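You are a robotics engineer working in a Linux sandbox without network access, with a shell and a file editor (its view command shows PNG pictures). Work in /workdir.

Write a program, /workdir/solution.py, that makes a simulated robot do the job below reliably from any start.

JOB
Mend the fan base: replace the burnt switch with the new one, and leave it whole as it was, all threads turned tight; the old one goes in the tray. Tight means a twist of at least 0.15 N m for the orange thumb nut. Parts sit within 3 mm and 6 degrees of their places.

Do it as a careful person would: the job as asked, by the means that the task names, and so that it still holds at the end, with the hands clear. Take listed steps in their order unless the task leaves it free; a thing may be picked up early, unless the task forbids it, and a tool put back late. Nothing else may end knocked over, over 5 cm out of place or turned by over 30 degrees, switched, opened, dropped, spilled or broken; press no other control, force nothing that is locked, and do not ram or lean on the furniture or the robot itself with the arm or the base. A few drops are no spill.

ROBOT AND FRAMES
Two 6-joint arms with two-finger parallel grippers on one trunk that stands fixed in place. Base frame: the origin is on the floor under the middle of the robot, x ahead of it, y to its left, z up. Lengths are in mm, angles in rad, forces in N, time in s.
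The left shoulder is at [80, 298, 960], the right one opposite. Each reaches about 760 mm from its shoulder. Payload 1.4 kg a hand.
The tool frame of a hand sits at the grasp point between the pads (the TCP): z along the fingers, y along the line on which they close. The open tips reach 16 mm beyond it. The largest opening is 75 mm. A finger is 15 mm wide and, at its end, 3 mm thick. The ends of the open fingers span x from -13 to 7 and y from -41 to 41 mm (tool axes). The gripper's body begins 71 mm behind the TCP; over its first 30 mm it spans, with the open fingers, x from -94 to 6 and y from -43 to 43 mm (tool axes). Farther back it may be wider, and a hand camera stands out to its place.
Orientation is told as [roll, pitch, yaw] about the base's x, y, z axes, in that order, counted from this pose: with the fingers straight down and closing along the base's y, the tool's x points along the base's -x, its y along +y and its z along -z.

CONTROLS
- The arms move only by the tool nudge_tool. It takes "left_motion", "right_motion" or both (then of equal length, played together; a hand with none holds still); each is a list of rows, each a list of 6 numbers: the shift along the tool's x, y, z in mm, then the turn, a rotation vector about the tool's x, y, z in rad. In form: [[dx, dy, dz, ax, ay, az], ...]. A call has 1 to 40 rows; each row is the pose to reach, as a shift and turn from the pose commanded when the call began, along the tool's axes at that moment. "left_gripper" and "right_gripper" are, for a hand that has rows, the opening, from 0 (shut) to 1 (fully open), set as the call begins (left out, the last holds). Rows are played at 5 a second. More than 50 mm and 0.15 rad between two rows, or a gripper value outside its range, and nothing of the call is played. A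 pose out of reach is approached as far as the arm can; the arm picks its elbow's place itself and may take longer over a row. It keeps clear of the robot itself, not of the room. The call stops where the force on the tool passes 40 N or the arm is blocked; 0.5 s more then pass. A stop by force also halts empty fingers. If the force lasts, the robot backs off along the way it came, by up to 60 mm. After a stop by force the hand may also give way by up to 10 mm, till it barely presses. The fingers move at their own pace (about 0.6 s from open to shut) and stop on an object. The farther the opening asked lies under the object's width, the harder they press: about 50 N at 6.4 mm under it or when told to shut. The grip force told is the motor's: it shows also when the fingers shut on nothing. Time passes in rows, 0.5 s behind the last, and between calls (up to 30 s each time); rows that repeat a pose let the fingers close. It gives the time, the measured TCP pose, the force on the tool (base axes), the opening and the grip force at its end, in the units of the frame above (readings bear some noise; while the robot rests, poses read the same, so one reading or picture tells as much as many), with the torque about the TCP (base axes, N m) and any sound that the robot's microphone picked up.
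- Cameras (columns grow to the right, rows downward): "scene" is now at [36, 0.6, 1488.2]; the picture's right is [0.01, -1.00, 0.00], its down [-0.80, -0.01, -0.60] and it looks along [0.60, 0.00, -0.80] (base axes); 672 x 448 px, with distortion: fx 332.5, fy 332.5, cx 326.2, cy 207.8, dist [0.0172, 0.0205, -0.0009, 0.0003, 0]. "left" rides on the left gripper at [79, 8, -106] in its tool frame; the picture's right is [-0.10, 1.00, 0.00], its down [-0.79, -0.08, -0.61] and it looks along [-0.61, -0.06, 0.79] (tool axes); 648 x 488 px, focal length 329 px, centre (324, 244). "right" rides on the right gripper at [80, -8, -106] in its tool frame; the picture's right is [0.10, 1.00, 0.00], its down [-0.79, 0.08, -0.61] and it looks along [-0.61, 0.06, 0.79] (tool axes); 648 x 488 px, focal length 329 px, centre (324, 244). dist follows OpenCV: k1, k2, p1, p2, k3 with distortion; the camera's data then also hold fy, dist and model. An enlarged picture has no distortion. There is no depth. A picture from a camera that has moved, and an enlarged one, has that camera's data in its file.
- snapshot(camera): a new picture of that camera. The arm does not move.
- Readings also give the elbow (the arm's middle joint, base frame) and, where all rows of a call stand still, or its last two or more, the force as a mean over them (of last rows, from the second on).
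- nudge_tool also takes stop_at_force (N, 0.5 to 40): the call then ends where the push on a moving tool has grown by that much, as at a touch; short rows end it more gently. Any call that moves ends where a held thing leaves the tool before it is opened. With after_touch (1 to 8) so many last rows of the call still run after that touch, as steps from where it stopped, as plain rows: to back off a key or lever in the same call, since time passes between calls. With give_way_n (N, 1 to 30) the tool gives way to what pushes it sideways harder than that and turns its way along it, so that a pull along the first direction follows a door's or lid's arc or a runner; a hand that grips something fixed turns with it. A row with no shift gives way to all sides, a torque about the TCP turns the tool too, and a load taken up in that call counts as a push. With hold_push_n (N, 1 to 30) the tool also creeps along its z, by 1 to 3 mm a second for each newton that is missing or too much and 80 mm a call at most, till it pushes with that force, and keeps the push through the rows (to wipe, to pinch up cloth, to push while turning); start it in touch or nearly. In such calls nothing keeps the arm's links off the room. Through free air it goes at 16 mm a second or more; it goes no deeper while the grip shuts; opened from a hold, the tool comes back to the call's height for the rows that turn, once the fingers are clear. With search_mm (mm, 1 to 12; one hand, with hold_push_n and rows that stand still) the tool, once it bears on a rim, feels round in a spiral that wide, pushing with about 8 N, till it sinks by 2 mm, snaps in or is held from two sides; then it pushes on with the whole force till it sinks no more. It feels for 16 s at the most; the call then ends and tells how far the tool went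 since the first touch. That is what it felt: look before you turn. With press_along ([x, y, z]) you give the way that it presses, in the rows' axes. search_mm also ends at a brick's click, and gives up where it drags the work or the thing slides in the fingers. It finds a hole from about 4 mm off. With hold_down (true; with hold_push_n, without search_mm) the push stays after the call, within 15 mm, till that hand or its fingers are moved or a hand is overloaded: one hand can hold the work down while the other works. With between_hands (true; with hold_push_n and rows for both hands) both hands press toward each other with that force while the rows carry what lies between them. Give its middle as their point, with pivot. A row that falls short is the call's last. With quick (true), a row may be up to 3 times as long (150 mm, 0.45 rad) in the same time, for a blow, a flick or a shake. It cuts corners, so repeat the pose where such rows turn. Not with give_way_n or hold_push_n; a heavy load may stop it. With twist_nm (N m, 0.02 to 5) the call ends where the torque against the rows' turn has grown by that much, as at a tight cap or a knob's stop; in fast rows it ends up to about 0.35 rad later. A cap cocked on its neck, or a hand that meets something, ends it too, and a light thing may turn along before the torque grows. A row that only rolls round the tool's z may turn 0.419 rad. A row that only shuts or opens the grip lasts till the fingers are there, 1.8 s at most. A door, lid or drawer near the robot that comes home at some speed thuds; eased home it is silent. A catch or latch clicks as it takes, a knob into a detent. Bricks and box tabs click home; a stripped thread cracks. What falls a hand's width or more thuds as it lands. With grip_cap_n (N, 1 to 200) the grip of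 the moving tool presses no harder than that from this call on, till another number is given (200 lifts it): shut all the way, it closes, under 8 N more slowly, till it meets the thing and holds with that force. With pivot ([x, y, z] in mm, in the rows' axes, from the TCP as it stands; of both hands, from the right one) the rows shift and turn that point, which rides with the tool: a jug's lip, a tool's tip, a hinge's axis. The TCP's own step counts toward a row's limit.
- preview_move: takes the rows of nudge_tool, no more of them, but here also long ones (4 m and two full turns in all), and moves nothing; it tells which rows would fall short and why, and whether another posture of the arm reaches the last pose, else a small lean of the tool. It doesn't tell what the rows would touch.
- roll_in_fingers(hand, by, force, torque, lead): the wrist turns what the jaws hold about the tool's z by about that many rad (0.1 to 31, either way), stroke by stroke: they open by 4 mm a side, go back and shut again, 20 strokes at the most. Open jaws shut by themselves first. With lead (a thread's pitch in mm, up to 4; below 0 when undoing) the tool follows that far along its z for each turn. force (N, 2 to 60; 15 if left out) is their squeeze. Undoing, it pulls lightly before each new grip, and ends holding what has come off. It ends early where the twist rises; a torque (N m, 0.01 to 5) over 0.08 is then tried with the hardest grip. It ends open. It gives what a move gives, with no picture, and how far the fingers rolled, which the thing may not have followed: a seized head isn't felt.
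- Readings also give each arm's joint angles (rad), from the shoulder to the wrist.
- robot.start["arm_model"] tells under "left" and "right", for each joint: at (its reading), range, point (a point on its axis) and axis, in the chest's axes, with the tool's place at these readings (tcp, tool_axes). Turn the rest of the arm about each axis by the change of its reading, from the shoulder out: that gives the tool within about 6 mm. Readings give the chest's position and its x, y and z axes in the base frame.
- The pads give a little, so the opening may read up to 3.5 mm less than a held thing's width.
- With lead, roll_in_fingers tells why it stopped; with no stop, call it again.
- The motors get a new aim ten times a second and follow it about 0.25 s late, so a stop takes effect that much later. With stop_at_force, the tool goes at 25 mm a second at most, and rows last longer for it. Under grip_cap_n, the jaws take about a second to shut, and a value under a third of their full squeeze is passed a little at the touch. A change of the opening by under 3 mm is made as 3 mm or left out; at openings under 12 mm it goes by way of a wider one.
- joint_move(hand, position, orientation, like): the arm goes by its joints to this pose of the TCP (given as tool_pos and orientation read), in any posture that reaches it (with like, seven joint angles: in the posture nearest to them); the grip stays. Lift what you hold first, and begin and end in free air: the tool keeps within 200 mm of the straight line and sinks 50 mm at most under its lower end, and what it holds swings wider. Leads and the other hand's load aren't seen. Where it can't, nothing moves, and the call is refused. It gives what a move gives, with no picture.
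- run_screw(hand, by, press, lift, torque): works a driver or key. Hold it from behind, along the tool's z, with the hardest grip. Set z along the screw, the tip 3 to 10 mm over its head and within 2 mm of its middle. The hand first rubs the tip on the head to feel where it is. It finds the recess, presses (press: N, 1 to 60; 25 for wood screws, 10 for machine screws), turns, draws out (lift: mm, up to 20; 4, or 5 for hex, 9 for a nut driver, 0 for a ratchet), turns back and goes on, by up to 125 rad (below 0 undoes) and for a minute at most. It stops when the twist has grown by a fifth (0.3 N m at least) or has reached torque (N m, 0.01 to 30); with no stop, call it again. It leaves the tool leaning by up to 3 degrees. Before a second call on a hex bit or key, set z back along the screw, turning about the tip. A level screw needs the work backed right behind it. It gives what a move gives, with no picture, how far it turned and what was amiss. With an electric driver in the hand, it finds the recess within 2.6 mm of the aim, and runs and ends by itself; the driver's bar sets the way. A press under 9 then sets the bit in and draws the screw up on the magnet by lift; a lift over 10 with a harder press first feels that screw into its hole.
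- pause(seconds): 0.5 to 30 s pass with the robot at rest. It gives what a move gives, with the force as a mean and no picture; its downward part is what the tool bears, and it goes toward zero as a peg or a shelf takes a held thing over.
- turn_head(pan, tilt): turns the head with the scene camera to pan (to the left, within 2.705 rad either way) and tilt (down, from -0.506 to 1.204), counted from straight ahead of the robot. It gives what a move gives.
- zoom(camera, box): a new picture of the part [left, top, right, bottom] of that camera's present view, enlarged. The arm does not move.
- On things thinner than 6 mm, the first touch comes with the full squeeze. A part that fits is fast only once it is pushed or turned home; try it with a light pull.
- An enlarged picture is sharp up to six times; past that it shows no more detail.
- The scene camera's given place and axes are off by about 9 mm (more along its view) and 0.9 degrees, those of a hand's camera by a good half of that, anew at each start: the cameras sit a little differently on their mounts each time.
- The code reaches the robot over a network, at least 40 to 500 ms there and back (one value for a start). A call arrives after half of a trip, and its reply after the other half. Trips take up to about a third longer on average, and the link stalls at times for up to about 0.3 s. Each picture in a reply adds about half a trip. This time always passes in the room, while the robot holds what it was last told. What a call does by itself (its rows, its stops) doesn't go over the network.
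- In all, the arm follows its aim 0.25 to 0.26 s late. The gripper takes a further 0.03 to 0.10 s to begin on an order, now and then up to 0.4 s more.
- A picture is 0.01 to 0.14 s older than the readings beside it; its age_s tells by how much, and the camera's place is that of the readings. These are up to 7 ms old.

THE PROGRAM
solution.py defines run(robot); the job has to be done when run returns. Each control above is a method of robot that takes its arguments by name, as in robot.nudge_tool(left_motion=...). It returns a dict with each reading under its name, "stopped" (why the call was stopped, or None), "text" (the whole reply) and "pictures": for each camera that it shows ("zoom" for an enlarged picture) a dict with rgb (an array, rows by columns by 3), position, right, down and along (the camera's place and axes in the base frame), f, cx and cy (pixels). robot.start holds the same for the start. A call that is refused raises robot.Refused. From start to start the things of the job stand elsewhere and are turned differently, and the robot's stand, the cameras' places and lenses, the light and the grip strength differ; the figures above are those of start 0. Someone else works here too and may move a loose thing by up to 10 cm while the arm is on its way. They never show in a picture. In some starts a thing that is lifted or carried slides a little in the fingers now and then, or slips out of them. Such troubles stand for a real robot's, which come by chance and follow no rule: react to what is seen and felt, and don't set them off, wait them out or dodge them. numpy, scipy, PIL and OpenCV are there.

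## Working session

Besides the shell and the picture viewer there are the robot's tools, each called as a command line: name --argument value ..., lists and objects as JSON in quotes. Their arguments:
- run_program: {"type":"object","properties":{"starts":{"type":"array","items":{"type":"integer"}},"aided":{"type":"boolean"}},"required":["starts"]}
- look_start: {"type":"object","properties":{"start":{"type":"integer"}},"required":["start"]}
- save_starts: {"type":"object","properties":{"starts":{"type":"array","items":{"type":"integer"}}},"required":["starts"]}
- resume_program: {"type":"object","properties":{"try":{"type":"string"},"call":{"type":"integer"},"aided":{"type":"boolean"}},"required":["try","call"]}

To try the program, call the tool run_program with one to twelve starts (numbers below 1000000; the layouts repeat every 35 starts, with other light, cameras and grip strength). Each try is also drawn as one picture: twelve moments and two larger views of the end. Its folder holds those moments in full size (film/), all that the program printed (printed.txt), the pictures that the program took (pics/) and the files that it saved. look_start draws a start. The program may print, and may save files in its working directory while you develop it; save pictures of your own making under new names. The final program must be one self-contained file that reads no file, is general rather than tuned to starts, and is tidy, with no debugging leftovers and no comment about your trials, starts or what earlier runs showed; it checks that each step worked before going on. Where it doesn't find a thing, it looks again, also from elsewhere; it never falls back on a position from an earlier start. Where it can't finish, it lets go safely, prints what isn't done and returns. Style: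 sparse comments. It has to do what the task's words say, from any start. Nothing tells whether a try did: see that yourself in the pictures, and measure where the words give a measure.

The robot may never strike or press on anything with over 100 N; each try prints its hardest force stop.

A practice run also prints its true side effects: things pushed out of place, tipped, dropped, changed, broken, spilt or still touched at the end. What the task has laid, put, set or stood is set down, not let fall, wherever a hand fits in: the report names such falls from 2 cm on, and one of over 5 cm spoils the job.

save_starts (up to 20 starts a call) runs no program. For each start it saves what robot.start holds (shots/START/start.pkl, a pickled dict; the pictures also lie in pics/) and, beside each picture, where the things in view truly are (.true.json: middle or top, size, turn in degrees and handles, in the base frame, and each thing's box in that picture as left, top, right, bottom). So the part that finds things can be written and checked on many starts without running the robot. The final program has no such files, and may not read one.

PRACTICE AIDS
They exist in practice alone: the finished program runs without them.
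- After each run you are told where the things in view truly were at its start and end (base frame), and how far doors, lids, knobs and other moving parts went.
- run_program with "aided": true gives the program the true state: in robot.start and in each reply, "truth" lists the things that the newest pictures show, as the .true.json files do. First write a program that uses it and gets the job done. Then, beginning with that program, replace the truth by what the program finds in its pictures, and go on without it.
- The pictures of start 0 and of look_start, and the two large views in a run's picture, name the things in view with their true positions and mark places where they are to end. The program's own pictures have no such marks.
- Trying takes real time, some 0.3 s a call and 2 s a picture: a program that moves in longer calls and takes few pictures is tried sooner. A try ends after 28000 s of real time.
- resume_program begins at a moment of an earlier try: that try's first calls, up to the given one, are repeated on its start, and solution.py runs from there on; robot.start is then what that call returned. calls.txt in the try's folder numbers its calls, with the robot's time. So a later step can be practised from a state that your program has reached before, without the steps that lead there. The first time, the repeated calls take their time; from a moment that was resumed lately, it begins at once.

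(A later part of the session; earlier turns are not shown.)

```bash
cd /workdir && cat src/j_job.py dev/devlog.py dev/main.py dev/mk.sh dev/lg.sh dev/mock.py dev/mont.py
```

```text
# ---------------------------------------------------------------- the job

class Repair(Hands):
    """Takes the base apart, swaps the switches and puts it together again."""

    def insist(self, step, *things, tries=10):
        """Repeats a step until it reports that it is done."""
        reason = 'it did not come right'
        for _ in range(tries):
            try:
                if step(*things):
                    return
            except Trouble as trouble:
                reason = trouble
                trace('trouble', trouble)  # DEV
                self.recover()
        raise Trouble(reason)

    def carry(self, part, goal_for):
        """Gets a part into a hand, and gives the place to leave it at if that is its goal; else leaves it on the way."""
        if part.lost:
            self.search(part)
        plan = Plan(self.room, part, goal_for(self.room, part))
        if part.arm is None and not self.take(part, *plan.grip()):
            return None
        target, last = plan.place()
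        trace('place', part.name, target, last)  # DEV
        if last:
            return target
        self.put_down(part, target)
        return None

    def set_aside(self, part):
        target = self.carry(part, parking)
        if target is not None:
            self.put_down(part, target)
            part.reserved = []
        return target is not None

    # ------------------------------------------------------------ seating

    def align(self, part, home, height, near):
        """Brings a held part to that height over its seat."""
        arm = part.arm
        for _ in range(4):
            if not self.observe(part) or part is self.room.cover:
                self.observe_from_above(part)
            arm.aim = raised(home, height) @ inv(part.in_hand)
            miss = arm.miss(arm.aim)
            arm.settle(arm.aim, min(near, 0.6))
            if np.linalg.norm(miss[:2]) < near and abs(miss[2]) < 4 and np.linalg.norm(miss[3:]) < 1.5 * near * DEG:
                return

    def height(self, part, home):
        return (part.arm.pose @ part.in_hand)[2, 3] - home[2, 3]

    def enter(self, part, home, push):
        """Lowers a held part into its seat; if it lands on the edge, it is lifted a little and tried beside."""
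        arm = part.arm
        self.travel(arm, raised(home, part.lift) @ inv(part.in_hand))
        self.align(part, home, part.lift, 2.5)
        for aside in [(0, 0), (0, 0), (1, 0), (-1, 0), (0, 1), (0, -1)]:
            aim = home @ shift(*aside)
            self.align(part, aim, part.mouth + 3, 0.8)
            pressed = arm.sink(arm.aim, part.mouth + 16, push)
            trace('enter', part.name, arm.pose @ part.in_hand, self.height(part, home))  # DEV
            if self.height(part, home) < part.mouth - 2 or part in self.room.nuts:
                return pressed
            arm.follow([arm.aim], rest=1)
        raise Trouble(f'the {part.name} does not go into its seat')

    def put_back(self, part):
        home = self.carry(part, in_seat)
        if home is None:
            return False
        arm = part.arm
        arm.sink(self.enter(part, home, 5), 20, part.push)
        self.let_go(part)
        return self.check_seat(arm, part, home)

    def check_seat(self, arm, part, home):
        part.pose = home
        self.locate(arm, part, 2)
        trace('seat', part.name, part.pose)  # DEV
        self.room.note_seat(part)
        return part.seated

    # ------------------------------------------------------------ thumb nuts

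    def at_nut(self, nut, tools, more=0.):
        return raised(tools, PITCH * np.clip(nut.turns, 0, THREAD) + more)

    def come_to(self, nut, arm, stroke):
        """Brings the open hand down round a nut on its stud."""
        self.use(arm)
        self.travel(arm, raised(stroke[-1], 20), nut.opening(nut.widths[0]))
        self.orient(arm)
        arm.follow(raised(stroke[::-1], 20), rest=1, turn=0.15)
        if not self.orient(arm):
            raise Trouble('the base is not to be seen')
        arm.settle(self.at_nut(nut, stroke[0]), 1.2)

    def turn(self, nut, arm, stroke, force):
        """Grips a nut and turns it through a stroke."""
        nut.turns += sweep(stroke)
        arm.follow(self.at_nut(nut, stroke), 0, wait=1, turn=0.15, grip_cap_n=force)
        self.check_grip(arm, nut, nut.widths[0])

    def swing_back(self, nut, arm, stroke):
        begin = self.at_nut(nut, stroke[0])
        arm.follow([*self.at_nut(nut, stroke[::-1], 3), begin], nut.opening(nut.widths[0]), wait=1, turn=0.15)
        miss = arm.miss(begin)[:3]
        if np.linalg.norm(miss) > 8:
            raise Trouble(f'the fingers caught on something by the {nut.name}')
        arm.trim[:3] += 0.6 * miss
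        if np.linalg.norm(miss) > 2.5:
            arm.settle(begin, 1.5, 2)

    def is_free(self, arm):
        """Pulls lightly at a nut; if it holds, the hand goes back."""
        command, height = arm.cmd, arm.pose[2, 3]
        for pull in range(5, 24, 3):
            arm.send([raised(command, pull)])
            if arm.force[2] < -7:
                break
            if arm.pose[2, 3] > height + 6:
                return True
        arm.send([command])
        return False

    def undo(self, nut):
        arm, stroke = stroke_for(self.room, nut)
        self.come_to(nut, arm, stroke)
        while nut.turns < 2 * THREAD:
            self.turn(nut, arm, stroke, nut.squeeze if nut.turns > 1 else 40)
            if nut.turns > THREAD - 0.3 and self.is_free(arm):
                self.hold(arm, nut, arm.pose @ inv(stroke[-1]) @ turned(nut.home, 2 * np.pi * sweep(stroke)), nut.widths[0])
                arm.follow([raised(stroke[-1], nut.lift)], rest=1, step=8)
                self.measure(nut)
                return
            self.swing_back(nut, arm, stroke)
        nut.turns = 0.
        raise Trouble(f'the {nut.name} does not come off')

    def take_off(self, nut):
        if nut.seated:
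            self.undo(nut)
        return self.set_aside(nut)

    def start_thread(self, nut):
        home = self.carry(nut, on_stud)
        if home is None:
            return False
        arm, stroke = stroke_for(self.room, nut)
        pressed = self.enter(nut, home, nut.push)
        arm.follow([home @ pose(rz(-8 * DEG * k)) @ inv(home) @ pressed for k in range(len(stroke))], turn=0.15)
        trace('started', arm.pose @ nut.in_hand)  # DEV
        arm.relax()
        nut.arm, nut.seated, nut.pose, nut.turns = None, True, nut.home, THREAD - sweep(stroke)
        self.swing_back(nut, arm, stroke[::-1])
        return True

    def put_on(self, nut):
        arm, stroke = stroke_for(self.room, nut)
        stroke = stroke[::-1]
        if nut.seated:
            self.come_to(nut, arm, stroke)
        elif not self.start_thread(nut):
            return False
        while nut.turns > -2:
            self.turn(nut, arm, stroke, 12)
            if 3.5 < nut.turns < THREAD - 0.8:
                trace('free', nut.turns, self.is_free(arm))  # DEV
            self.swing_back(nut, arm, stroke)
        arm.follow([raised(stroke[0], 25)], rest=1, step=8)
        self.orient(arm)
        return True

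    # ------------------------------------------------------------ all of it

    def get_ready(self):
        room = self.room
        for arm in room.arms:
            arm.calibrate(View(room.robot.start['pictures'][arm.hand]))
        for arm in sorted(room.arms, key=lambda arm: arm.pose[2, 3]):
            self.rest(arm)
        room.survey()
        self.search(room.new)
        for part in (room.cover, room.stack):
            goal = parking(room, part)
            costs = Plan(room, part, goal).costs(goal.poses).min((1, 2)) + goal.costs
            part.reserved = placed(part.shape.solids, goal.poses[costs.argmin()])
        return True

    def discard(self, part):
        target = self.carry(part, in_tray)
        if target is not None:
            self.put_down(part, target)
        return target is not None

    def steps(self):
        room = self.room
        return [(self.get_ready,), (self.take_off, room.nuts[0]), (self.take_off, room.nuts[1]), (self.set_aside, room.cover),
                (self.set_aside, room.stack), (self.discard, room.burnt), (self.put_back, room.new), (self.put_back, room.stack),
                (self.put_back, room.cover), (self.put_on, room.nuts[0]), (self.put_on, room.nuts[1])]


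import pickle, time, os, traceback
np.set_printoptions(precision=2,suppress=True,linewidth=220)
LOGF=open('log.txt','w')
ROOM=[None]
def log(*a):
    print(*a,file=LOGF,flush=True)
def FF():
    return np.eye(4) if ROOM[0] is None or ROOM[0].base.pose is None else ROOM[0].base.pose
def rel(T):
    return (inv(FF())@T)[:3,3]
def show(T):
    return f"{rel(T).round(1)} tilt {np.degrees(tilt(T)):.1f} yaw {np.degrees(heading(inv(FF())@T)):.1f}"
def tw(T):
    x=untwist(T); return f"{x[:3].round(1)} {np.degrees(x[3:]).round(1)}"
def overlay(tag,view,shape,T):
    if not DRAW: return
    im=np.ascontiguousarray(view.rgb[...,::-1]).copy()
    e=shape.edges(inv(T)[:3,3]).seen(view,T)
    for u in view.project(apply(T,e.P)):
        if np.abs(u).max()<1e4: cv2.circle(im,tuple(int(x) for x in np.round(u*16)),14,(255,0,255),-1,cv2.LINE_AA,4)
    os.makedirs('ov',exist_ok=True); cv2.imwrite(f'ov/{CALLS[0]:04d}_{tag}.jpg',im)
DRAW=True
CALLS=[0]
def trace(kind,*a):
    c=f'{CALLS[0]:4d}'
    if kind=='send':
        arm,n,grip,opt=a; r=arm.reply
        extra={k:v for k,v in r.items() if not k.startswith(('left_','right_','chest','head p','truth','text','pictures')) and k!='t' and v is not None and 'joints allow' not in k}
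        opt={k:v for k,v in opt.items() if 'gripper' not in k}
        log(f"{c} {r['t']:.0f} {arm.hand[0]} n{n}",'' if grip is None else f'g{grip:.0f}',rel(arm.pose).round(1),'lag',(arm.reading[:3,3]-arm.cmd[:3,3]).round(1),np.degrees(rotvec(arm.reading[:3,:3]@arm.cmd[:3,:3].T)).round(1),'F',arm.force.round(1),'M',arm.torque,'w',arm.width,opt or '',extra or '')
    elif kind=='sight':
        arm,view,fit,exp,shape=a
        tool=arm.true_of(view.reading); new=tool@arm.mount@exp@inv(fit.T)@inv(arm.mount)
        name=next((t.name for t in [ROOM[0].base,ROOM[0].tray]+ROOM[0].parts if t.shape is shape),'?')
        log(c,'  sight',name,round(fit.share,2),fit.count,'change',(new[:3,3]-tool[:3,3]).round(1),np.degrees(rotvec(new[:3,:3]@tool[:3,:3].T)).round(2))
        if fit.count: overlay('sight',view,shape,fit.T)
    elif kind=='measure':
        part,view,fit=a
        log(c,'  measure',part.name,round(fit.share,2),fit.count,'change',tw(part.arm.mount@fit.T@inv(part.in_hand))); overlay('measure',view,part.shape,fit.T)
    elif kind=='above':
        part,view,fit=a
        log(c,'  above',part.name,round(fit.share,2),fit.count,show(view.cam@fit.T),'was',show(part.arm.pose@part.in_hand)); overlay('above',view,part.shape,fit.T)
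    elif kind=='matches': log(c,'    likeness',round(a[2],2))
    elif kind=='mount': log(c,'mount',a[0].hand,a[1][:3,3],round(a[2],2))
    elif kind=='search': log(c,'search',a[0].name,round(a[1],2),'' if a[2] is None else show(a[2]))
    elif kind=='recognise':
        part,view,score,T,like,share=a
        log(c,'recognise',part.name,round(like,2),round(share,2),'' if T is None else show(T))
        if T is not None: overlay('rec',view,part.shape,inv(view.cam)@T)
    elif kind=='plan':
        plan,cost,arm,G,w,op=a; T=plan.part.pose@G
        log(c,'PLAN',plan.part.name,'from',show(plan.part.pose),arm.hand,'width',w,op,'roll',round(np.degrees(T[2,1])),'lean',round(np.degrees(np.arcsin(-T[2,0]))),'cost',round(cost,2),'stops' if plan.stops is not None else '')
    elif kind=='checkpoint': checkpoint(*a)
    else: log(c,kind.upper(),*[show(x) if isinstance(x,np.ndarray) and x.shape==(4,4) else x for x in a])
class Counted:
    def __init__(s,robot): s._r=robot
    def __getattr__(s,k):
        v=getattr(s._r,k)
        if k in('start','Refused'): return v
        def f(*a,**kw):
            r=v(*a,**kw); CALLS[0]+=1; return r
        return f
PK=('pose','home','in_hand','width','seated','lost','turns')
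def all_parts(R): return R.nuts+[R.cover,R.battery,R.carrier,R.stack,R.burnt,R.new]
def dump(R):
    return dict(calls=CALLS[0],head=R.head,table=R.table,bare=np.packbits(R.bare),top=np.packbits(R.top),things=[t.pose for t in (R.base,R.tray,R.leaflet)],
        clutter=[t.solids[0].corners for t in R.clutter],core=len(R.core),frame={k:v for k,v in R.frame.__dict__.items() if k in('f','c','h','w','told','cam')},
        parts=[dict({k:getattr(p,k,None) for k in PK},arm=p.arm and p.arm.hand,reserved=[s.corners for s in p.reserved]) for p in all_parts(R)],
        arms=[{k:v for k,v in A.__dict__.items() if k not in('robot','reply','frame')} for A in R.arms],
        frames=[{k:v for k,v in A.frame.__dict__.items() if k in('f','c','h','w','told','cam')} for A in R.arms])
def bare_view(d):
    v=View.__new__(View); v.__dict__.update(d); return v
def restore(R,d):
    CALLS[0]=d['calls']; R.head,R.table=d['head'],d['table']; n=R.bare.size
    R.bare,R.top=(np.unpackbits(d[k])[:n].reshape(R.bare.shape)>0 for k in('bare','top'))
    for t,T in zip((R.base,R.tray,R.leaflet),d['things']): t.pose=T
    for c in d['clutter']: R.add_clutter(Solid(c))
    if d['core']==2: R.core=[R.battery,R.carrier]
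    R.frame=bare_view(d['frame'])
    for A,s,f in zip(R.arms,d['arms'],d['frames']): A.__dict__.update(s); A.frame=bare_view(f)
    for p,s in zip(all_parts(R),d['parts']):
        p.__dict__.update({k:v for k,v in s.items() if v is not None or k!='turns'}); p.arm=next((A for A in R.arms if A.hand==s['arm']),None); p.reserved=[Solid(c) for c in s['reserved']]
def checkpoint(step):
    log('CHECKPOINT',step,'call',CALLS[0]); pickle.dump(dict(dump(ROOM[0]),step=step),open(f'state{step}.pkl','wb'))
def run(robot):
    robot=Counted(robot); t0=time.process_time()
    R=ROOM[0]=Room(robot); J=Repair(R); first=0
    if RESUME:
        d=pickle.load(open(RESUME,'rb')); restore(R,d); first=d['step']
    try:
        for k,step in enumerate(J.steps()):
            if k<first: continue
            if k>=LAST: break
            log('=====',k,step[0].__name__,[p.name for p in step[1:]])
            J.insist(*step,tries=TRIES)
            checkpoint(k+1)
        print('done',CALLS[0])
    except Exception as e:
        log(traceback.format_exc()); print('failed',k,CALLS[0],repr(e))
    log('cpu',time.process_time()-t0)
#!/bin/sh
# usage: mk.sh [resume pickle] ; env LAST, TRIES
cd /workdir
cat src/*.py dev/devlog.py > solution.py
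echo "RESUME='$1'; LAST=${LAST:-99}; TRIES=${TRIES:-4}" >> solution.py
cat dev/main.py >> solution.py
#!/bin/sh
# lg.sh run from to  : log lines by call number
awk -v a=$2 -v b=$3 '{n=$1+0; if(n>0)c=n; if(c>=a&&c<=b)print}' runs/$1/log.txt | sed -e "s/; the commanded pose is now the measured one//; s/  */ /g; s/\[ /[/g; s/ \]/]/g; s/{'grip_cap_n': \([0-9]*\)}/cap\1/" | cut -c1-${4:-170}
exec(open('/workdir/dev/lib.py').read())
import time,io,os
src=open('/workdir/dev/devlog.py').read().replace("open('log.txt','w')","io.StringIO()")
exec(src)
DRAW=False
VERB=len(sys.argv)>1 and sys.argv[1]=='v'
notes=[]
def trace(kind,*a):
    if kind=='plan':
        plan,cost,arm,G,w,op=a; T=plan.part.pose@G; var='' if np.abs(plan.part.grips-G).max((1,2)).min()<1e-6 and op==plan.part.opening(w) else 'V'
        notes.append(f"{plan.part.name.split()[0][:4]}:{arm.hand[0]}{var}{np.degrees(np.arcsin(-T[2,0])):.0f}({cost:.1f})")
    elif kind=='place': notes.append(f">{rel(a[1])[0]:.0f},{rel(a[1])[1]:.0f}"+('' if a[2] else '*'))
    elif kind=='trouble': notes.append(f'!!{a[0]}')
def send(s,commands,grip=None,**o):
    s.resting=False; s.cmd=s.reading=commands[-1]; s.rowsum=getattr(s,'rowsum',0)+len(commands)
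    if grip is not None: s.width=grip
Arm.send=send
def sink(s,T,depth,push,**k):
    p=next(p for p in ROOM[0].parts if p.arm is s); s.force=np.array([0,0,push+.1])
    d=8 if depth==30 else max((s.pose@p.in_hand)[2,3]-p.home[2,3],0)
    s.follow([raised(s.pose,-d)]); return s.pose
Arm.sink=sink
Arm.relax=lambda s,*a:None
def orient(s,arm,view=None): arm.fixed_at=arm.pose; return True
Hands.orient=orient
Hands.locate=lambda s,*a:None
Hands.measure=lambda s,*a:True
Hands.observe_from_above=lambda s,*a:True
def grasp(s,arm,part,width): arm.width=width
Hands.check_grip=grasp
Repair.is_free=lambda s,*a:True
_sf=stroke_for
def stroke_for(room,nut):
    a,st=_sf(room,nut); notes.append(f"{nut.name[:3]}:{a.hand[0]}{np.degrees(np.arcsin(-st[0][2,0])):.0f}/{8*(len(st)-1)}"); return a,st
def truth_of(k):
    tr={}
    for f in glob.glob(f'shots/{k}/pics/*.true.json'):
        d=json.load(open(f)); d=d if isinstance(d,list) else d.get('things',d)
        for t in d: tr[t['name']]=t
    return tr
def room_of(k):
    R=ROOM[0]=Room(FakeRobot(pickle.load(open(f'shots/{k}/start.pkl','rb'))))
    tr=truth_of(k); c=tr['black base cover']; F=pose(rz((c['yaw']+90)*DEG),c['centre'][:2]+[740])
    like=k if k<12 else 5 if c['yaw']<-100 else 0
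    restore(R,pickle.load(open(f'runs/016_start{like}/state1.pkl','rb')))
    E=F@inv(R.base.pose); new=E@R.new.pose
    P=np.dstack(np.meshgrid(MAP_X,MAP_Y,[740.],indexing='ij')).reshape(len(MAP_X),-1,3)
    if k<12:
        back=cells(apply(inv(E),P)); R.bare,R.top=R.bare[back],R.top[back]
        for t in [R.tray,R.leaflet]+R.clutter: t.pose=E@t.pose
    else:
        Q=apply(inv(F),P); R.top=(Q[...,0]>-232)&(Q[...,0]<440)&(Q[...,1]>-590)&(Q[...,1]<610)&(P[...,0]>195)
        R.clutter=[]; R.add_clutter(block(26,55,0,11.5,(-109,-240)).at(F)); R.add_clutter(block(300,100,0,100,(50,-695)).at(F))
        R.tray.pose=pose(rz(tr['tray']['yaw']*DEG),tr['tray']['centre'][:2]+[740])
        lf=tr.get('leaflet'); R.leaflet.pose=pose(rz((lf['yaw']+90)*DEG),lf['centre'][:2]+[740]) if lf else F@shift(240)
        sw=tr['new switch']; new=pose(rz(sw['yaw']*DEG)@rx(np.pi/2*(1 if k%2 else -1))); new[:3,3]=sw['centre']-new[:3,:3]@R.new.shape.middle
        R.bare=R.top&~(np.abs(Q[...,0]-100)<50)*(np.abs(Q[...,1])<110)|R.top&(np.abs(Q[...,1])>110)
    R.set_base(F)
    if k in(3,6): new[:3,3]=tr['new switch']['centre']-new[:3,:3]@R.new.shape.middle
    if k==6: new=shift(*tr['new switch']['centre'])@pose(rz(109*DEG)@ry(-.3)@rx(np.pi/2*np.sign(new[2,1])))@shift(*-R.new.shape.middle)
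    if k in(5,7): new[:3,3]=(tr['new switch']['centre'] if k==5 else [597,115,748.2])-new[:3,:3]@R.new.shape.middle
    R.new.pose=new
    for p in all_parts(R): p.turns=0.; p.reserved=[]
    for A in R.arms:
        A.error[:]=0; A.cmd=A.reading=forward(A.hand,Q_REST); A.resting=True; A.trim=np.zeros(6)
    return R
if __name__=='__main__':
  for k in [int(x) for x in sys.argv[1:] if x.isdigit()] or range(35):
    R=room_of(k)
    if R is None: continue
    J=Repair(R); notes.clear(); t0=time.time()
    J.search=lambda p:None; R.survey=lambda:None
    for A in R.arms: A.calibrate=lambda v:None
    try:
        for step in J.steps(): J.insist(*step,tries=5)
    except Trouble as e: notes.append(f'FAILED {e}')
    print(k,R.base.pose[:2,3].round(),' '.join(dict.fromkeys(notes)),f'{time.time()-t0:.0f}s')
import sys
from PIL import Image, ImageDraw
# mont.py out cols scale files...
out,cols,sc=sys.argv[1],int(sys.argv[2]),float(sys.argv[3]); fs=sys.argv[4:]
ims=[Image.open(f).convert('RGB') for f in fs]
w=int(max(i.width for i in ims)*sc); h=int(max(i.height for i in ims)*sc)
W=Image.new('RGB',(w*cols,h*((len(ims)+cols-1)//cols)))
for j,im in enumerate(ims):
    im=im.resize((int(im.width*sc),int(im.height*sc)),Image.LANCZOS)
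    ImageDraw.Draw(im).text((3,3),fs[j].split('/')[-1],fill=(255,255,0))
    W.paste(im,(w*(j%cols),h*(j//cols)))
W.save(out)
```

```bash
cd /workdir && ls runs | tail -30 && grep -n "=====\|TROUBLE\|PLAN\|PLACE\|SEAT\|ENTER\|FREE\|STARTED" runs/018_start8/log.txt | cut -c1-170
```

```text
016_start1
016_start10
016_start11
016_start2
016_start3
016_start4
016_start5
016_start6
016_start7
016_start8
016_start9
017_start0
017_start4
017_start5
017_start9
018_start0
018_start1
018_start10
018_start2
018_start3
018_start4
018_start5
018_start8
019_start0
019_start2
019_start8
019_start9
020_start8
021_start2
021_start8
1:===== 0 get_ready []
15:===== 1 take_off ['near thumb nut']
59:  56 PLACE near thumb nut [-124.1  200.5   -0.4] tilt 7.5 yaw 165.1 False
76:  70 PLAN near thumb nut from [-122.3  201.2   -0.5] tilt 0.0 yaw 164.9 left width 25.5 39.5 roll 0 lean 0 cost 1.28 
95:  85 PLACE near thumb nut [-123.6  201.3   -0.5] tilt 0.0 yaw 30.1 True
114:===== 2 take_off ['far thumb nut']
196: 180 PLACE far thumb nut [ -43.6 -182.3   -0.4] tilt 7.5 yaw 45.1 False
215: 196 PLAN far thumb nut from [ -40.5 -182.9   -0.5] tilt 0.0 yaw 45.6 right width 25.5 39.5 roll 0 lean 20 cost 1.96 
235: 212 PLACE far thumb nut [ -26.4 -310.5   -0.5] tilt 0.0 yaw -14.9 True
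254:===== 3 set_aside ['cover']
255: 227 PLAN cover from [ 0.  0. 80.] tilt 0.0 yaw 0.0 left width 37 59 roll 0 lean -10 cost 1.79 
271: 241 PLACE cover [  4.1 313.6   4. ] tilt 0.0 yaw 30.1 True
292:===== 4 set_aside ['battery with carrier']
293: 258 PLAN battery with carrier from [ 0.  0. 63.] tilt 0.0 yaw 0.0 left width 24 46 roll 0 lean 0 cost 2.47 
308: 271 PLACE battery with carrier [-92.2 473.3   3. ] tilt 0.0 yaw 45.1 True
329:===== 5 discard ['burnt switch']
330: 288 PLAN burnt switch from [ 0. -4. 39.] tilt 0.0 yaw -90.0 left width 16.0 30.0 roll 0 lean 40 cost 2.75 
342: 298 PLACE burnt switch [  68.2 -214.4   11.3] tilt 0.0 yaw -24.5 True
360:===== 6 put_back ['new switch']
361: 312 PLAN new switch from [-186.6    8.3    8.2] tilt 90.0 yaw 179.7 left width 34.0 48.0 roll 0 lean 50 cost 5.26 stops
381: 328 PLACE new switch [-129.2  262.6    7.1] tilt 5.0 yaw 30.1 False
401: 345 PLAN new switch from [-127.9  262.8    7.1] tilt 0.0 yaw 30.5 left width 16.0 30.0 roll 0 lean 10 cost 0.22 
418: 358 PLACE new switch [ 0. -4. 39.] tilt 0.0 yaw -90.0 True
475: 408 ENTER new switch [-0.2 -3.8 38.1] tilt 0.5 yaw -89.7 -0.918366854035412
492: 423 SEAT new switch [ 0.  -4.  38.9] tilt 0.8 yaw -89.6
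494:===== 7 put_back ['battery with carrier']
495: 423 PLAN battery with carrier from [-92.7 473.1   3. ] tilt 0.0 yaw 45.3 left width 24 46 roll 0 lean 0 cost 0.11 
517: 441 PLACE battery with carrier [ 0.  0. 63.] tilt 0.0 yaw 0.0 True
575: 492 ENTER battery with carrier [ 0.2 -0.3 61.6] tilt 0.2 yaw -0.0 -1.3686087327345149
583: 498 SEAT battery with carrier [ 0.2  0.3 62.5] tilt 0.4 yaw -0.2
585:===== 8 put_back ['cover']
586: 498 PLAN cover from [  4.5 313.4   4. ] tilt 0.0 yaw 30.0 left width 37 59 roll 0 lean -10 cost 0.19 
601: 509 PLACE cover [ 0.  0. 80.] tilt 0.0 yaw 0.0 True
653: 555 ENTER cover [-0.3 -0.1 79. ] tilt 0.7 yaw 0.2 -0.982423885287858
661: 561 SEAT cover [ 0.7 -0.3 82.5] tilt 1.4 yaw 0.0
662: 561 PLAN cover from [ 0.7 -0.3 82.5] tilt 1.4 yaw 0.0 left width 37 59 roll 1 lean -10 cost 0.26 
669: 566 TROUBLE the cover is not where it was
676: 573 PLAN cover from [-5.6 -1.4 87.3] tilt 0.0 yaw 0.0 left width 37 59 roll 0 lean -10 cost 0.42 
689: 583 PLAN cover from [ 0.  -0.7 82.6] tilt 0.1 yaw 0.0 left width 37 59 roll 0 lean -10 cost 0.22 
705: 595 PLACE cover [ 0.  0. 80.] tilt 0.0 yaw 0.0 True
772: 654 ENTER cover [ 0.1 -2.2 90.3] tilt 1.1 yaw 0.1 10.348066201194342
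782: 662 SEAT cover [-0.2  0.2 82.4] tilt 0.6 yaw 0.2
784:===== 9 put_on ['near thumb nut']
785: 662 PLAN near thumb nut from [-123.7  202.2   -0.5] tilt 0.0 yaw 30.8 left width 25.5 39.5 roll 0 lean 25 cost 0.3 
807: 680 PLACE near thumb nut [-56.  68.  80.] tilt 0.0 yaw 28.0 True
852: 719 ENTER near thumb nut [-56.6  68.2  87. ] tilt 0.2 yaw 28.0 6.994125109499464
854: 720 STARTED [-57.3  67.8  84.3] tilt 0.7 yaw -137.0
863: 728 FREE 5.066666666666668 False
868: 732 FREE 4.6000000000000005 False
873: 736 FREE 4.133333333333333 False
880: 742 FREE 3.6666666666666656 False
903: 764 TROUBLE the left arm: stopped in row 23 (left hand): the held thing left the tool; the commanded pose is now the measured one
925:===== 10 put_on ['far thumb nut']
926: 784 PLAN far thumb nut from [ -25.2 -309.5   -0.5] tilt 0.0 yaw -15.0 right width 25.5 39.5 roll 0 lean 10 cost 5.17 stops
943: 797 PLACE far thumb nut [ -42.9 -181.9   -0.5] tilt 5.0 yaw -104.9 False
959: 810 PLAN far thumb nut from [ -43.4 -183.1   -0.5] tilt 0.0 yaw -105.8 left width 25.5 39.5 roll 0 lean 25 cost 1.68 
983: 830 PLACE far thumb nut [ -43.  -182.5   -0.5] tilt 2.5 yaw -104.9 False
1000: 844 PLAN far thumb nut from [ -41.1 -182.1   -0.5] tilt 0.0 yaw -103.4 left width 25.5 39.5 roll 0 lean 30 cost 2.35 
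1021: 861 PLACE far thumb nut [ 56. -68.  80.] tilt 0.0 yaw -80.0 True
1091: 922 ENTER far thumb nut [ 53.6 -68.1  85.5] tilt 1.0 yaw -80.3 5.4970299334654555
1093: 923 STARTED [ 54.4 -67.7  84.8] tilt 1.3 yaw -149.9
1110: 939 FREE 5.199999999999999 False
1117: 945 FREE 4.999999999999999 False
1123: 950 FREE 4.799999999999999 False
1129: 955 FREE 4.599999999999999 False
1136: 961 FREE 4.399999999999999 False
1142: 966 FREE 4.199999999999998 False
1148: 971 FREE 3.9999999999999982 False
1154: 976 FREE 3.799999999999998 False
1161: 982 FREE 3.599999999999998 False
```

```bash
cd /workdir && sh dev/lg.sh 018_start1 440 500 200
```

```text
 440 820 l n2 [0.9 -1.2 101.5] lag [-2.5 -3.3 -8.] [-0.9 0.8 -0.1] F [-0.5 0. -4.2] M [-0.05 -0.01 0.] w 23.8 
 441 821 l n1 [1.1 -1. 102.9] lag [-1.8 -3.5 -8.6] [-0.9 0.8 0.] F [-0.1 0.8 -5.1] M [-0.02 -0.01 -0.01] w 23.8 
 442 821 l n1 [0.9 -1.1 104.9] lag [-1.4 -3.8 -7.5] [-1. 0.6 0.1] F [2. -1.5 -4.] M [-0.02 -0.02 -0.01] w 23.8 
 443 822 l n1 [0.4 -0.5 104.7] lag [-1.5 -3.5 -7.] [-1. 0.5 0.2] F [4.5 -1.9 -3.6] M [-0.01 0.01 -0.01] w 23.8 
 444 823 l n1 [1.2 -1.5 106.4] lag [-0.6 -4.4 -4.7] [-1.1 0.3 0.2] F [-3.2 1.6 -3.5] M [-0.04 0. 0.02] w 23.8 
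 445 sight fan base 0.87 212 change [0.4 -0.2 0.8] [-0.06 -0.12 0.04]
 446 measure battery with carrier 0.56 139 change [0. -0. 0.] [0. -0. 0.]
 446 likeness 0.29
 447 824 l n2 [1.6 -1. 107.1] lag [-0.3 -3.9 -4.] [-1.1 0.3 0.4] F [-0.1 -0.8 -3.5] M [-0.03 0.02 -0.02] w 23.8 
 448 825 l n1 [-1.1 0.4 104.4] lag [-2. -2.8 -4.2] [-1. 0.6 0.5] F [0.4 -1. -3.6] M [-0.01 0.04 -0.02] w 23.8 
 449 826 l n1 [-0.7 0.1 104.2] lag [-2.7 -2.3 -4.1] [-0.9 0.9 0.6] F [-3.2 2.1 -3.] M [0. -0.01 0.03] w 23.8 
 450 827 l n1 [1.2 -1.1 104.8] lag [-1.6 -2.9 -3.3] [-1. 0.8 0.7] F [1.3 0. -2.6] M [-0.02 0.07 0.05] w 23.8 
 451 828 l n1 [-1. -0.9 102.5] lag [-3.1 -3.1 -5.] [-0.9 1.1 0.6] F [2.2 -0.4 -2.6] M [0. 0.04 0.] w 23.8 
 452 sight fan base 0.87 203 change [-0.2 0.6 -0.4] [0.07 0.11 0.04]
 453 measure battery with carrier 0.58 145 change [0. 0. -0.] [-0. -0. -0.]
 453 likeness 0.28
 454 829 l n2 [-0.8 -0.4 100.9] lag [-2.9 -2.6 -6.6] [-0.7 0.9 0.7] F [4.6 -2.3 -3.4] M [-0.03 0.05 0.03] w 23.8 
 455 830 l n1 [1.3 -1.2 103.] lag [-1.8 -3.1 -6.9] [-0.7 0.6 0.8] F [-1.5 0.9 -4.6] M [-0.07 0.01 0.06] w 23.8 
 456 831 l n1 [2. -1.1 104.6] lag [-0.3 -3.4 -6.] [-0.7 0.3 0.8] F [2.7 -0.7 -2.8] M [-0.02 0.05 0.02] w 23.8 
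 457 832 l n1 [-0.6 1.1 103.3] lag [-1.6 -1.6 -6.9] [-0.5 0.4 0.3] F [1.7 -0.7 -4.] M [0.03 -0.02 0.03] w 23.8 
 458 833 l n1 [1.6 -0.8 105.9] lag [-0.2 -2. -4.8] [-0.5 0.2 -0.] F [-2.4 0.5 -4.1] M [0.02 0. 0.] w 23.8 
 459 834 l n1 [1.6 -0.6 105.9] lag [-0.2 -1.8 -2.8] [-0.5 0.2 -0.] F [0.2 -0.4 -3.] M [-0.03 -0.01 0.01] w 23.8 
 460 834 l n1 [-0.6 -0.1 103.8] lag [-1.8 -1.4 -3.] [-0.3 0.6 -0.] F [0.8 -0.2 -2.7] M [0. 0.01 -0.01] w 23.8 
 461 835 l n1 [0.2 -0.5 102.8] lag [-1.5 -1.5 -2.] [-0.4 0.4 -0.] F [-0.3 0.4 -2.1] M [-0.03 0. 0.] w 23.8 
 462 836 l n1 [0.6 -0.7 101.2] lag [-1.2 -1.6 -1.6] [-0.4 0.4 -0.] F [-0.8 1.3 -2.4] M [-0.01 0.03 0.] w 23.8 
 463 837 l n1 [0.5 -0.5 99.4] lag [-1.2 -1.4 -1.4] [-0.3 0.6 -0.] F [-1.1 0.1 -1.6] M [0.02 0. 0.02] w 23.8 
 464 838 l n1 [0.4 -0.4 97.] lag [-1.2 -1.3 -1.7] [-0.4 0.6 -0.] F [0.2 -0.3 -2.6] M [0. 0.02 -0.02] w 23.8 
 465 839 l n1 [-0.6 -0.5 94.7] lag [-2.2 -1.2 -2.] [-0.4 0.6 -0.] F [-0.1 0.1 -2.2] M [-0.05 -0.02 -0.03] w 23.8 
 466 839 l n1 [-0.1 -0.8 93.9] lag [-2.1 -1.4 -0.8] [-0.4 0.4 -0.] F [-0.6 -0.7 0.2] M [0.11 0.08 0.05] w 23.8 
 467 840 l n1 [0.6 0.7 92.7] lag [-1.7 0. -0.] [-0.1 0.4 -0.] F [-3.6 0.2 2.3] M [0.24 0.12 0.01] w 23.8 
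 468 841 l n1 [-0.1 0.2 92.4] lag [-2.3 0.2 1.7] [0.3 0.3 -0.1] F [0.9 -1.1 6.1] M [-0.01 0.13 0.06] w 23.8 
 468 ENTER battery with carrier [-0.4 1.3 60.5] tilt 0.8 yaw -0.6 -2.5375277090923873
 469 842 l n1 [0. 0.5 92.1] lag [-2.2 0.5 3.4] [0.3 0.4 -0.2] F [-1.3 0.4 6.8] M [-0.1 0.18 -0.02] w 23.8 
 470 843 l n1 [-0.3 -0.4 91.5] lag [-2.7 0.2 4.8] [0.3 0.4 -0.2] F [-2.5 0.9 10.2] M [-0.31 0.16 -0.07] w 23.8 
 471 844 l n1 [0. -0.5 92.1] lag [-2.4 0.1 0.7] [0.3 0.4 -0.2] F [-4.6 1.5 2.4] M [-0.29 0.03 -0.04] w 23.8 
 472 846 l n2 g46 [-0.2 -0.7 93.4] lag [-2.6 -0.1 2.] [0.3 0.4 -0.2] F [-0.1 0.2 -0.] M [0.01 0.03 -0.03] w 45.8 
 473 848 l n9 [1.8 -2.4 145.8] lag [0. -1.9 -5.8] [-0.2 0.2 0.2] F [0.1 -0.2 -0.6] M [-0.03 -0.03 -0.03] w 45.8 
 474 sight fan base 0.89 226 change [0.3 0.9 0.] [0.04 -0.02 0.1]
 475 sight battery with carrier 0.63 176 change [-1.2 -0.1 0.7] [-0.45 -0.6 0.56]
 475 likeness 0.28
 475 SEAT battery with carrier [0.4 0.7 62.4] tilt 0.7 yaw -0.6
CHECKPOINT 8 call 475
===== 8 put_back ['cover']
 475 PLAN cover from [23.2 346.4 4.] tilt 0.0 yaw -150.4 left width 37 59 roll 0 lean 0 cost 0.11 
 476 857 l n37 g59 [21.7 347.1 86.8] lag [-1. -0.1 -0.2] [0.5 0.3 -0.5] F [-2.4 -1.2 0.2] M [0.01 0.03 -0.03] w 58.8 
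 477 sight fan base 0.0 0 change [0. 0. 0.] [0. -0. 0.]
 478 sight cover 0.23 49 change [5.9 5.9 2.7] [0.4 -0.39 -0.74]
 479 sight fan base 0.0 0 change [-0. 0. 0.] [-0. -0. 0.]
 480 recognise cover 0 0 
 481 recognise cover 0 0 
 482 recognise cover 0 0 
 482 TROUBLE the cover is not where it was
 483 860 l n2 g69 [21.9 347.9 86.8] lag [-0.8 0.7 -0.2] [0.6 0.2 -0.5] F [-2.4 -1.4 0.3] M [-0.01 0. -0.03] w 68.8 
 484 862 l n5 [22.1 347.7 106.9] lag [0.2 -0.2 -4.9] [0. -0. 0.] F [-0.5 -0.8 -2.8] M [0. 0. 0.03] w 68.8 
 485 sight fan base 0.0 0 change [-0. 0. 0.] [-0. 0. 0.]
 486 recognise cover 0 0 
 487 recognise cover 0 0 
 488 recognise cover 0.66 0.34 [158.3 669.4 20.6] tilt 4.8 yaw 88.3
 488 TROUBLE no hand can take the cover to its place
 489 865 l n2 g75 [22.6 347.9 108.1] lag [0.7 0. -3.7] [0. -0. 0.] F [-0.6 -0.6 -0.9] M [0.01 -0.07 0.03] w 74.8 
 490 867 l n4 [22.4 348.1 128.2] lag [-0.2 0.1 -4.9] [-0.1 0.2 -0.] F [1.4 0.4 -2.2] M [-0.01 -0.04 -0.02] w 74.8 
 490 TROUBLE no hand can take the cover to its place
 491 868 l n2 g75 [22.8 348.4 128.9] lag [0.2 0.4 -4.2] [-0.1 0.1 -0.] F [-0.2 -0.2 -1.3] M [0. 0.02 -0.02] w 74.8 
 492 870 l n4 [23.5 348.9 150.2] lag [0.8 0.6 -3.7] [0.1 -0.2 0.] F [-1. -1.5 -0.7] M [-0.01 -0.01 0.01] w 74.8 
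 492 TROUBLE no hand can take the cover to its place
 493 871 l n2 g75 [23.2 348.8 150.3] lag [0.5 0.5 -3.6] [0.1 -0.1 0.] F [-1.2 -1. -0.7] M [-0.01 -0.02 0.] w 74.8 
 494 872 l n4 [24.3 349.5 175.8] lag [1.1 0.7 0.5] [0.2 -0.4 0.1] F [-4.4 -2. -0.8] M [0.01 -0.02 0.] w 74.8 
Traceback (most recent call last):
 File "solution.py", line 2156, in run
 J.insist(*step,tries=TRIES)
 ~~~~~~~~^^^^^^^^^^^^^^^^^^^
 File "solution.py", line 1870, in insist
 raise Trouble(reason)
<run_path>.Trouble: no hand can take the cover to its place

cpu 28.492809393
```

```bash
cd /workdir && ls runs/018_start1/ov | tail -12; ls runs/018_start1/pics | tail -30; ls runs/018_start1; grep -n "PLACE cover\|sight cover" runs/018_start1/log.txt
```

```text
0431_sight.jpg
0432_measure.jpg
0438_sight.jpg
0439_measure.jpg
0445_sight.jpg
0446_measure.jpg
0452_sight.jpg
0453_measure.jpg
0474_sight.jpg
0475_sight.jpg
0478_sight.jpg
0488_rec.jpg
492_zoom.json
492_zoom.png
498_left.json
498_left.png
499_zoom.json
499_zoom.png
521_left.json
521_left.png
522_zoom.json
522_zoom.png
524_left.json
524_left.png
525_zoom.json
525_zoom.png
526_left.json
526_left.png
527_zoom.json
527_zoom.png
528_zoom.json
528_zoom.png
529_zoom.json
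529_zoom.png
532_left.json
532_left.png
533_zoom.json
533_zoom.png
534_zoom.json
534_zoom.png
535_zoom.json
535_zoom.png
calls.txt
film
film.png
log.txt
ov
pics
printed.txt
solution.py
state1.pkl
state2.pkl
state3.pkl
state4.pkl
state5.pkl
state6.pkl
state7.pkl
state8.pkl
225: 209 PLACE cover [ 21.8 346.5   4. ] tilt 0.0 yaw -150.5 True
243: 226   sight cover 0.81 152 change [-1.2  0.6 -0.4] [-0.3  -0.42 -0.09]
552: 478   sight cover 0.23 49 change [5.9 5.9 2.7] [ 0.4  -0.39 -0.74]
```

```bash
cd /workdir && R=runs/018_start1 && python dev/mont.py /tmp/m.png 3 0.75 $R/ov/0226_sight.jpg $R/pics/524_left.png $R/ov/0478_sight.jpg $R/pics/527_zoom.png $R/pics/532_left.png $R/ov/0488_rec.jpg; sh dev/lg.sh 018_start1 205 228 160
```

```text
 205 538 l n3 [0.5 -1.4 109.1] lag [-2.5 -0.4 1.6] [-0.4 0.5 0.4] F [0.1 -0.2 1.] M [0. 0.01 0.01] w 59.0 
 206 539 l n1 [0.4 -0.8 105.4] lag [-2.2 -0.1 1.2] [-0.7 0.3 0.3] F [-1. -0.2 0.7] M [0.02 0.01 0.01] w 59.0 
 207 541 l n2 g0 [0.4 0.2 105.1] lag [-2.2 0.9 0.8] [-0.4 0.3 0.3] F [-0.6 -0. 1.2] M [-0.12 -0.13 -0.05] w 36.8 cap40 
 208 544 l n13 [3.2 -2.1 153.8] lag [0.7 -1.4 -5.4] [-0.4 0.2 0.2] F [-0.2 0.2 -3.1] M [-0.02 -0.05 0.] w 36.8 
 209 measure cover 0.78 125 change [0.8 -0. 0.8] [0.3 -0. -0.2]
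 209 likeness 0.23
 209 PLACE cover [21.8 346.5 4.] tilt 0.0 yaw -150.5 True
 210 553 l n38 [18.1 347.5 53.8] lag [-3.4 0.5 -1.2] [0.2 0.5 -0.6] F [-2.9 -1.5 -0.7] M [0. 0.03 0.01] w 36.8 
 211 sight fan base 0.0 0 change [0. -0. 0.] [-0. 0. -0.]
 212 measure cover 0.71 118 change [-0.2 0.1 7.3] [-0.2 -1.8 -0.1]
 212 likeness 0.31
 213 554 l n2 [19.2 348. 45.] lag [-2.3 0.9 -0.3] [0.7 0.7 -0.1] F [-0.3 0. 0.2] M [0.05 0.01 -0.01] w 36.8 
 214 555 l n1 [23. 348.6 43.7] lag [-0.5 2.2 -1.6] [0.8 0.7 -0.1] F [-0.3 -0.6 -1.3] M [0.03 0.02 0.02] w 36.8 
 215 556 l n1 [18.9 345.3 40.7] lag [-3.4 0.1 -5.9] [0.5 1.3 -0.2] F [3.5 1.2 -2.1] M [0.04 0.02 -0.01] w 36.8 
 216 557 l n1 [19. 344.9 39.4] lag [-3.3 -0.3 -5.2] [0.6 1.2 -0.2] F [3.1 1.5 -2.4] M [0.04 0.01 0.02] w 36.8 
 217 558 l n1 [21.3 347. 41.] lag [-2.3 0.7 -1.6] [0.8 0.8 -0.2] F [-3. -1.8 -2.] M [0.02 0.02 -0.01] w 36.8 
 218 559 l n1 [21.5 347.1 40.6] lag [-2.3 0.8 0.] [0.8 0.8 -0.2] F [-1.4 -0.9 -0.7] M [0.04 0.06 0.01] w 36.8 
 219 559 l n1 [21.3 347.6 38.7] lag [-2.5 1.3 0.1] [0.7 0.7 -0.1] F [-1.2 -1.4 -1.5] M [-0.02 0.01 -0.02] w 36.8 
 220 560 l n1 [21.3 347.3 37.4] lag [-2.7 1.2 0.8] [0.7 0.7 -0.1] F [-1.8 0.1 2.3] M [0.24 0.19 -0.03] w 36.8 
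 221 561 l n1 [21.8 347.3 36.2] lag [-2.3 1.3 1.6] [0.6 0.8 -0.2] F [-3.2 -2.7 3.4] M [0.31 0.1 0.06] w 36.8 
 222 562 l n1 [22. 347.3 36.4] lag [-2.1 1.3 0.3] [0.6 0.8 -0.2] F [-0.3 -0.4 5.3] M [0.3 0.13 0.] w 36.8 
 223 564 l n2 g59 [22.1 347.1 37.2] lag [-2. 1.1 1.1] [0.8 0.7 -0.2] F [-0.1 -0.1 0.4] M [-0.01 0.01 -0.02] w 58.8 
 224 566 l n7 [23.3 346.2 72.] lag [-1.3 0.2 -5.5] [0.2 0.2 -0.1] F [0.4 0.1 -2.] M [-0.01 0.01 0.02] w 58.8 
 225 sight fan base 0.0 0 change [-0. 0. 0.] [0. 0. 0.]
 226 sight cover 0.81 152 change [-1.2 0.6 -0.4] [-0.3 -0.42 -0.09]
 226 likeness 0.24
CHECKPOINT 4 call 226
===== 4 set_aside ['battery with carrier']
 226 PLAN battery with carrier from [0. 0. 63.] tilt 0.0 yaw 0.0 left width 24 46 roll 0 lean 0 cost 1.67 
 227 574 l n35 g46 [-0.2 -3.2 153.9] lag [-0.2 -2.2 -3.3] [-0.4 0.2 0.7] F [0.4 -0.4 -0.9] M [-0.03 0.01 0.03] w 45.6 
 228 sight fan base 0.85 232 change [0.8 1.3 1.] [0.22 -0.15 0.04]
```

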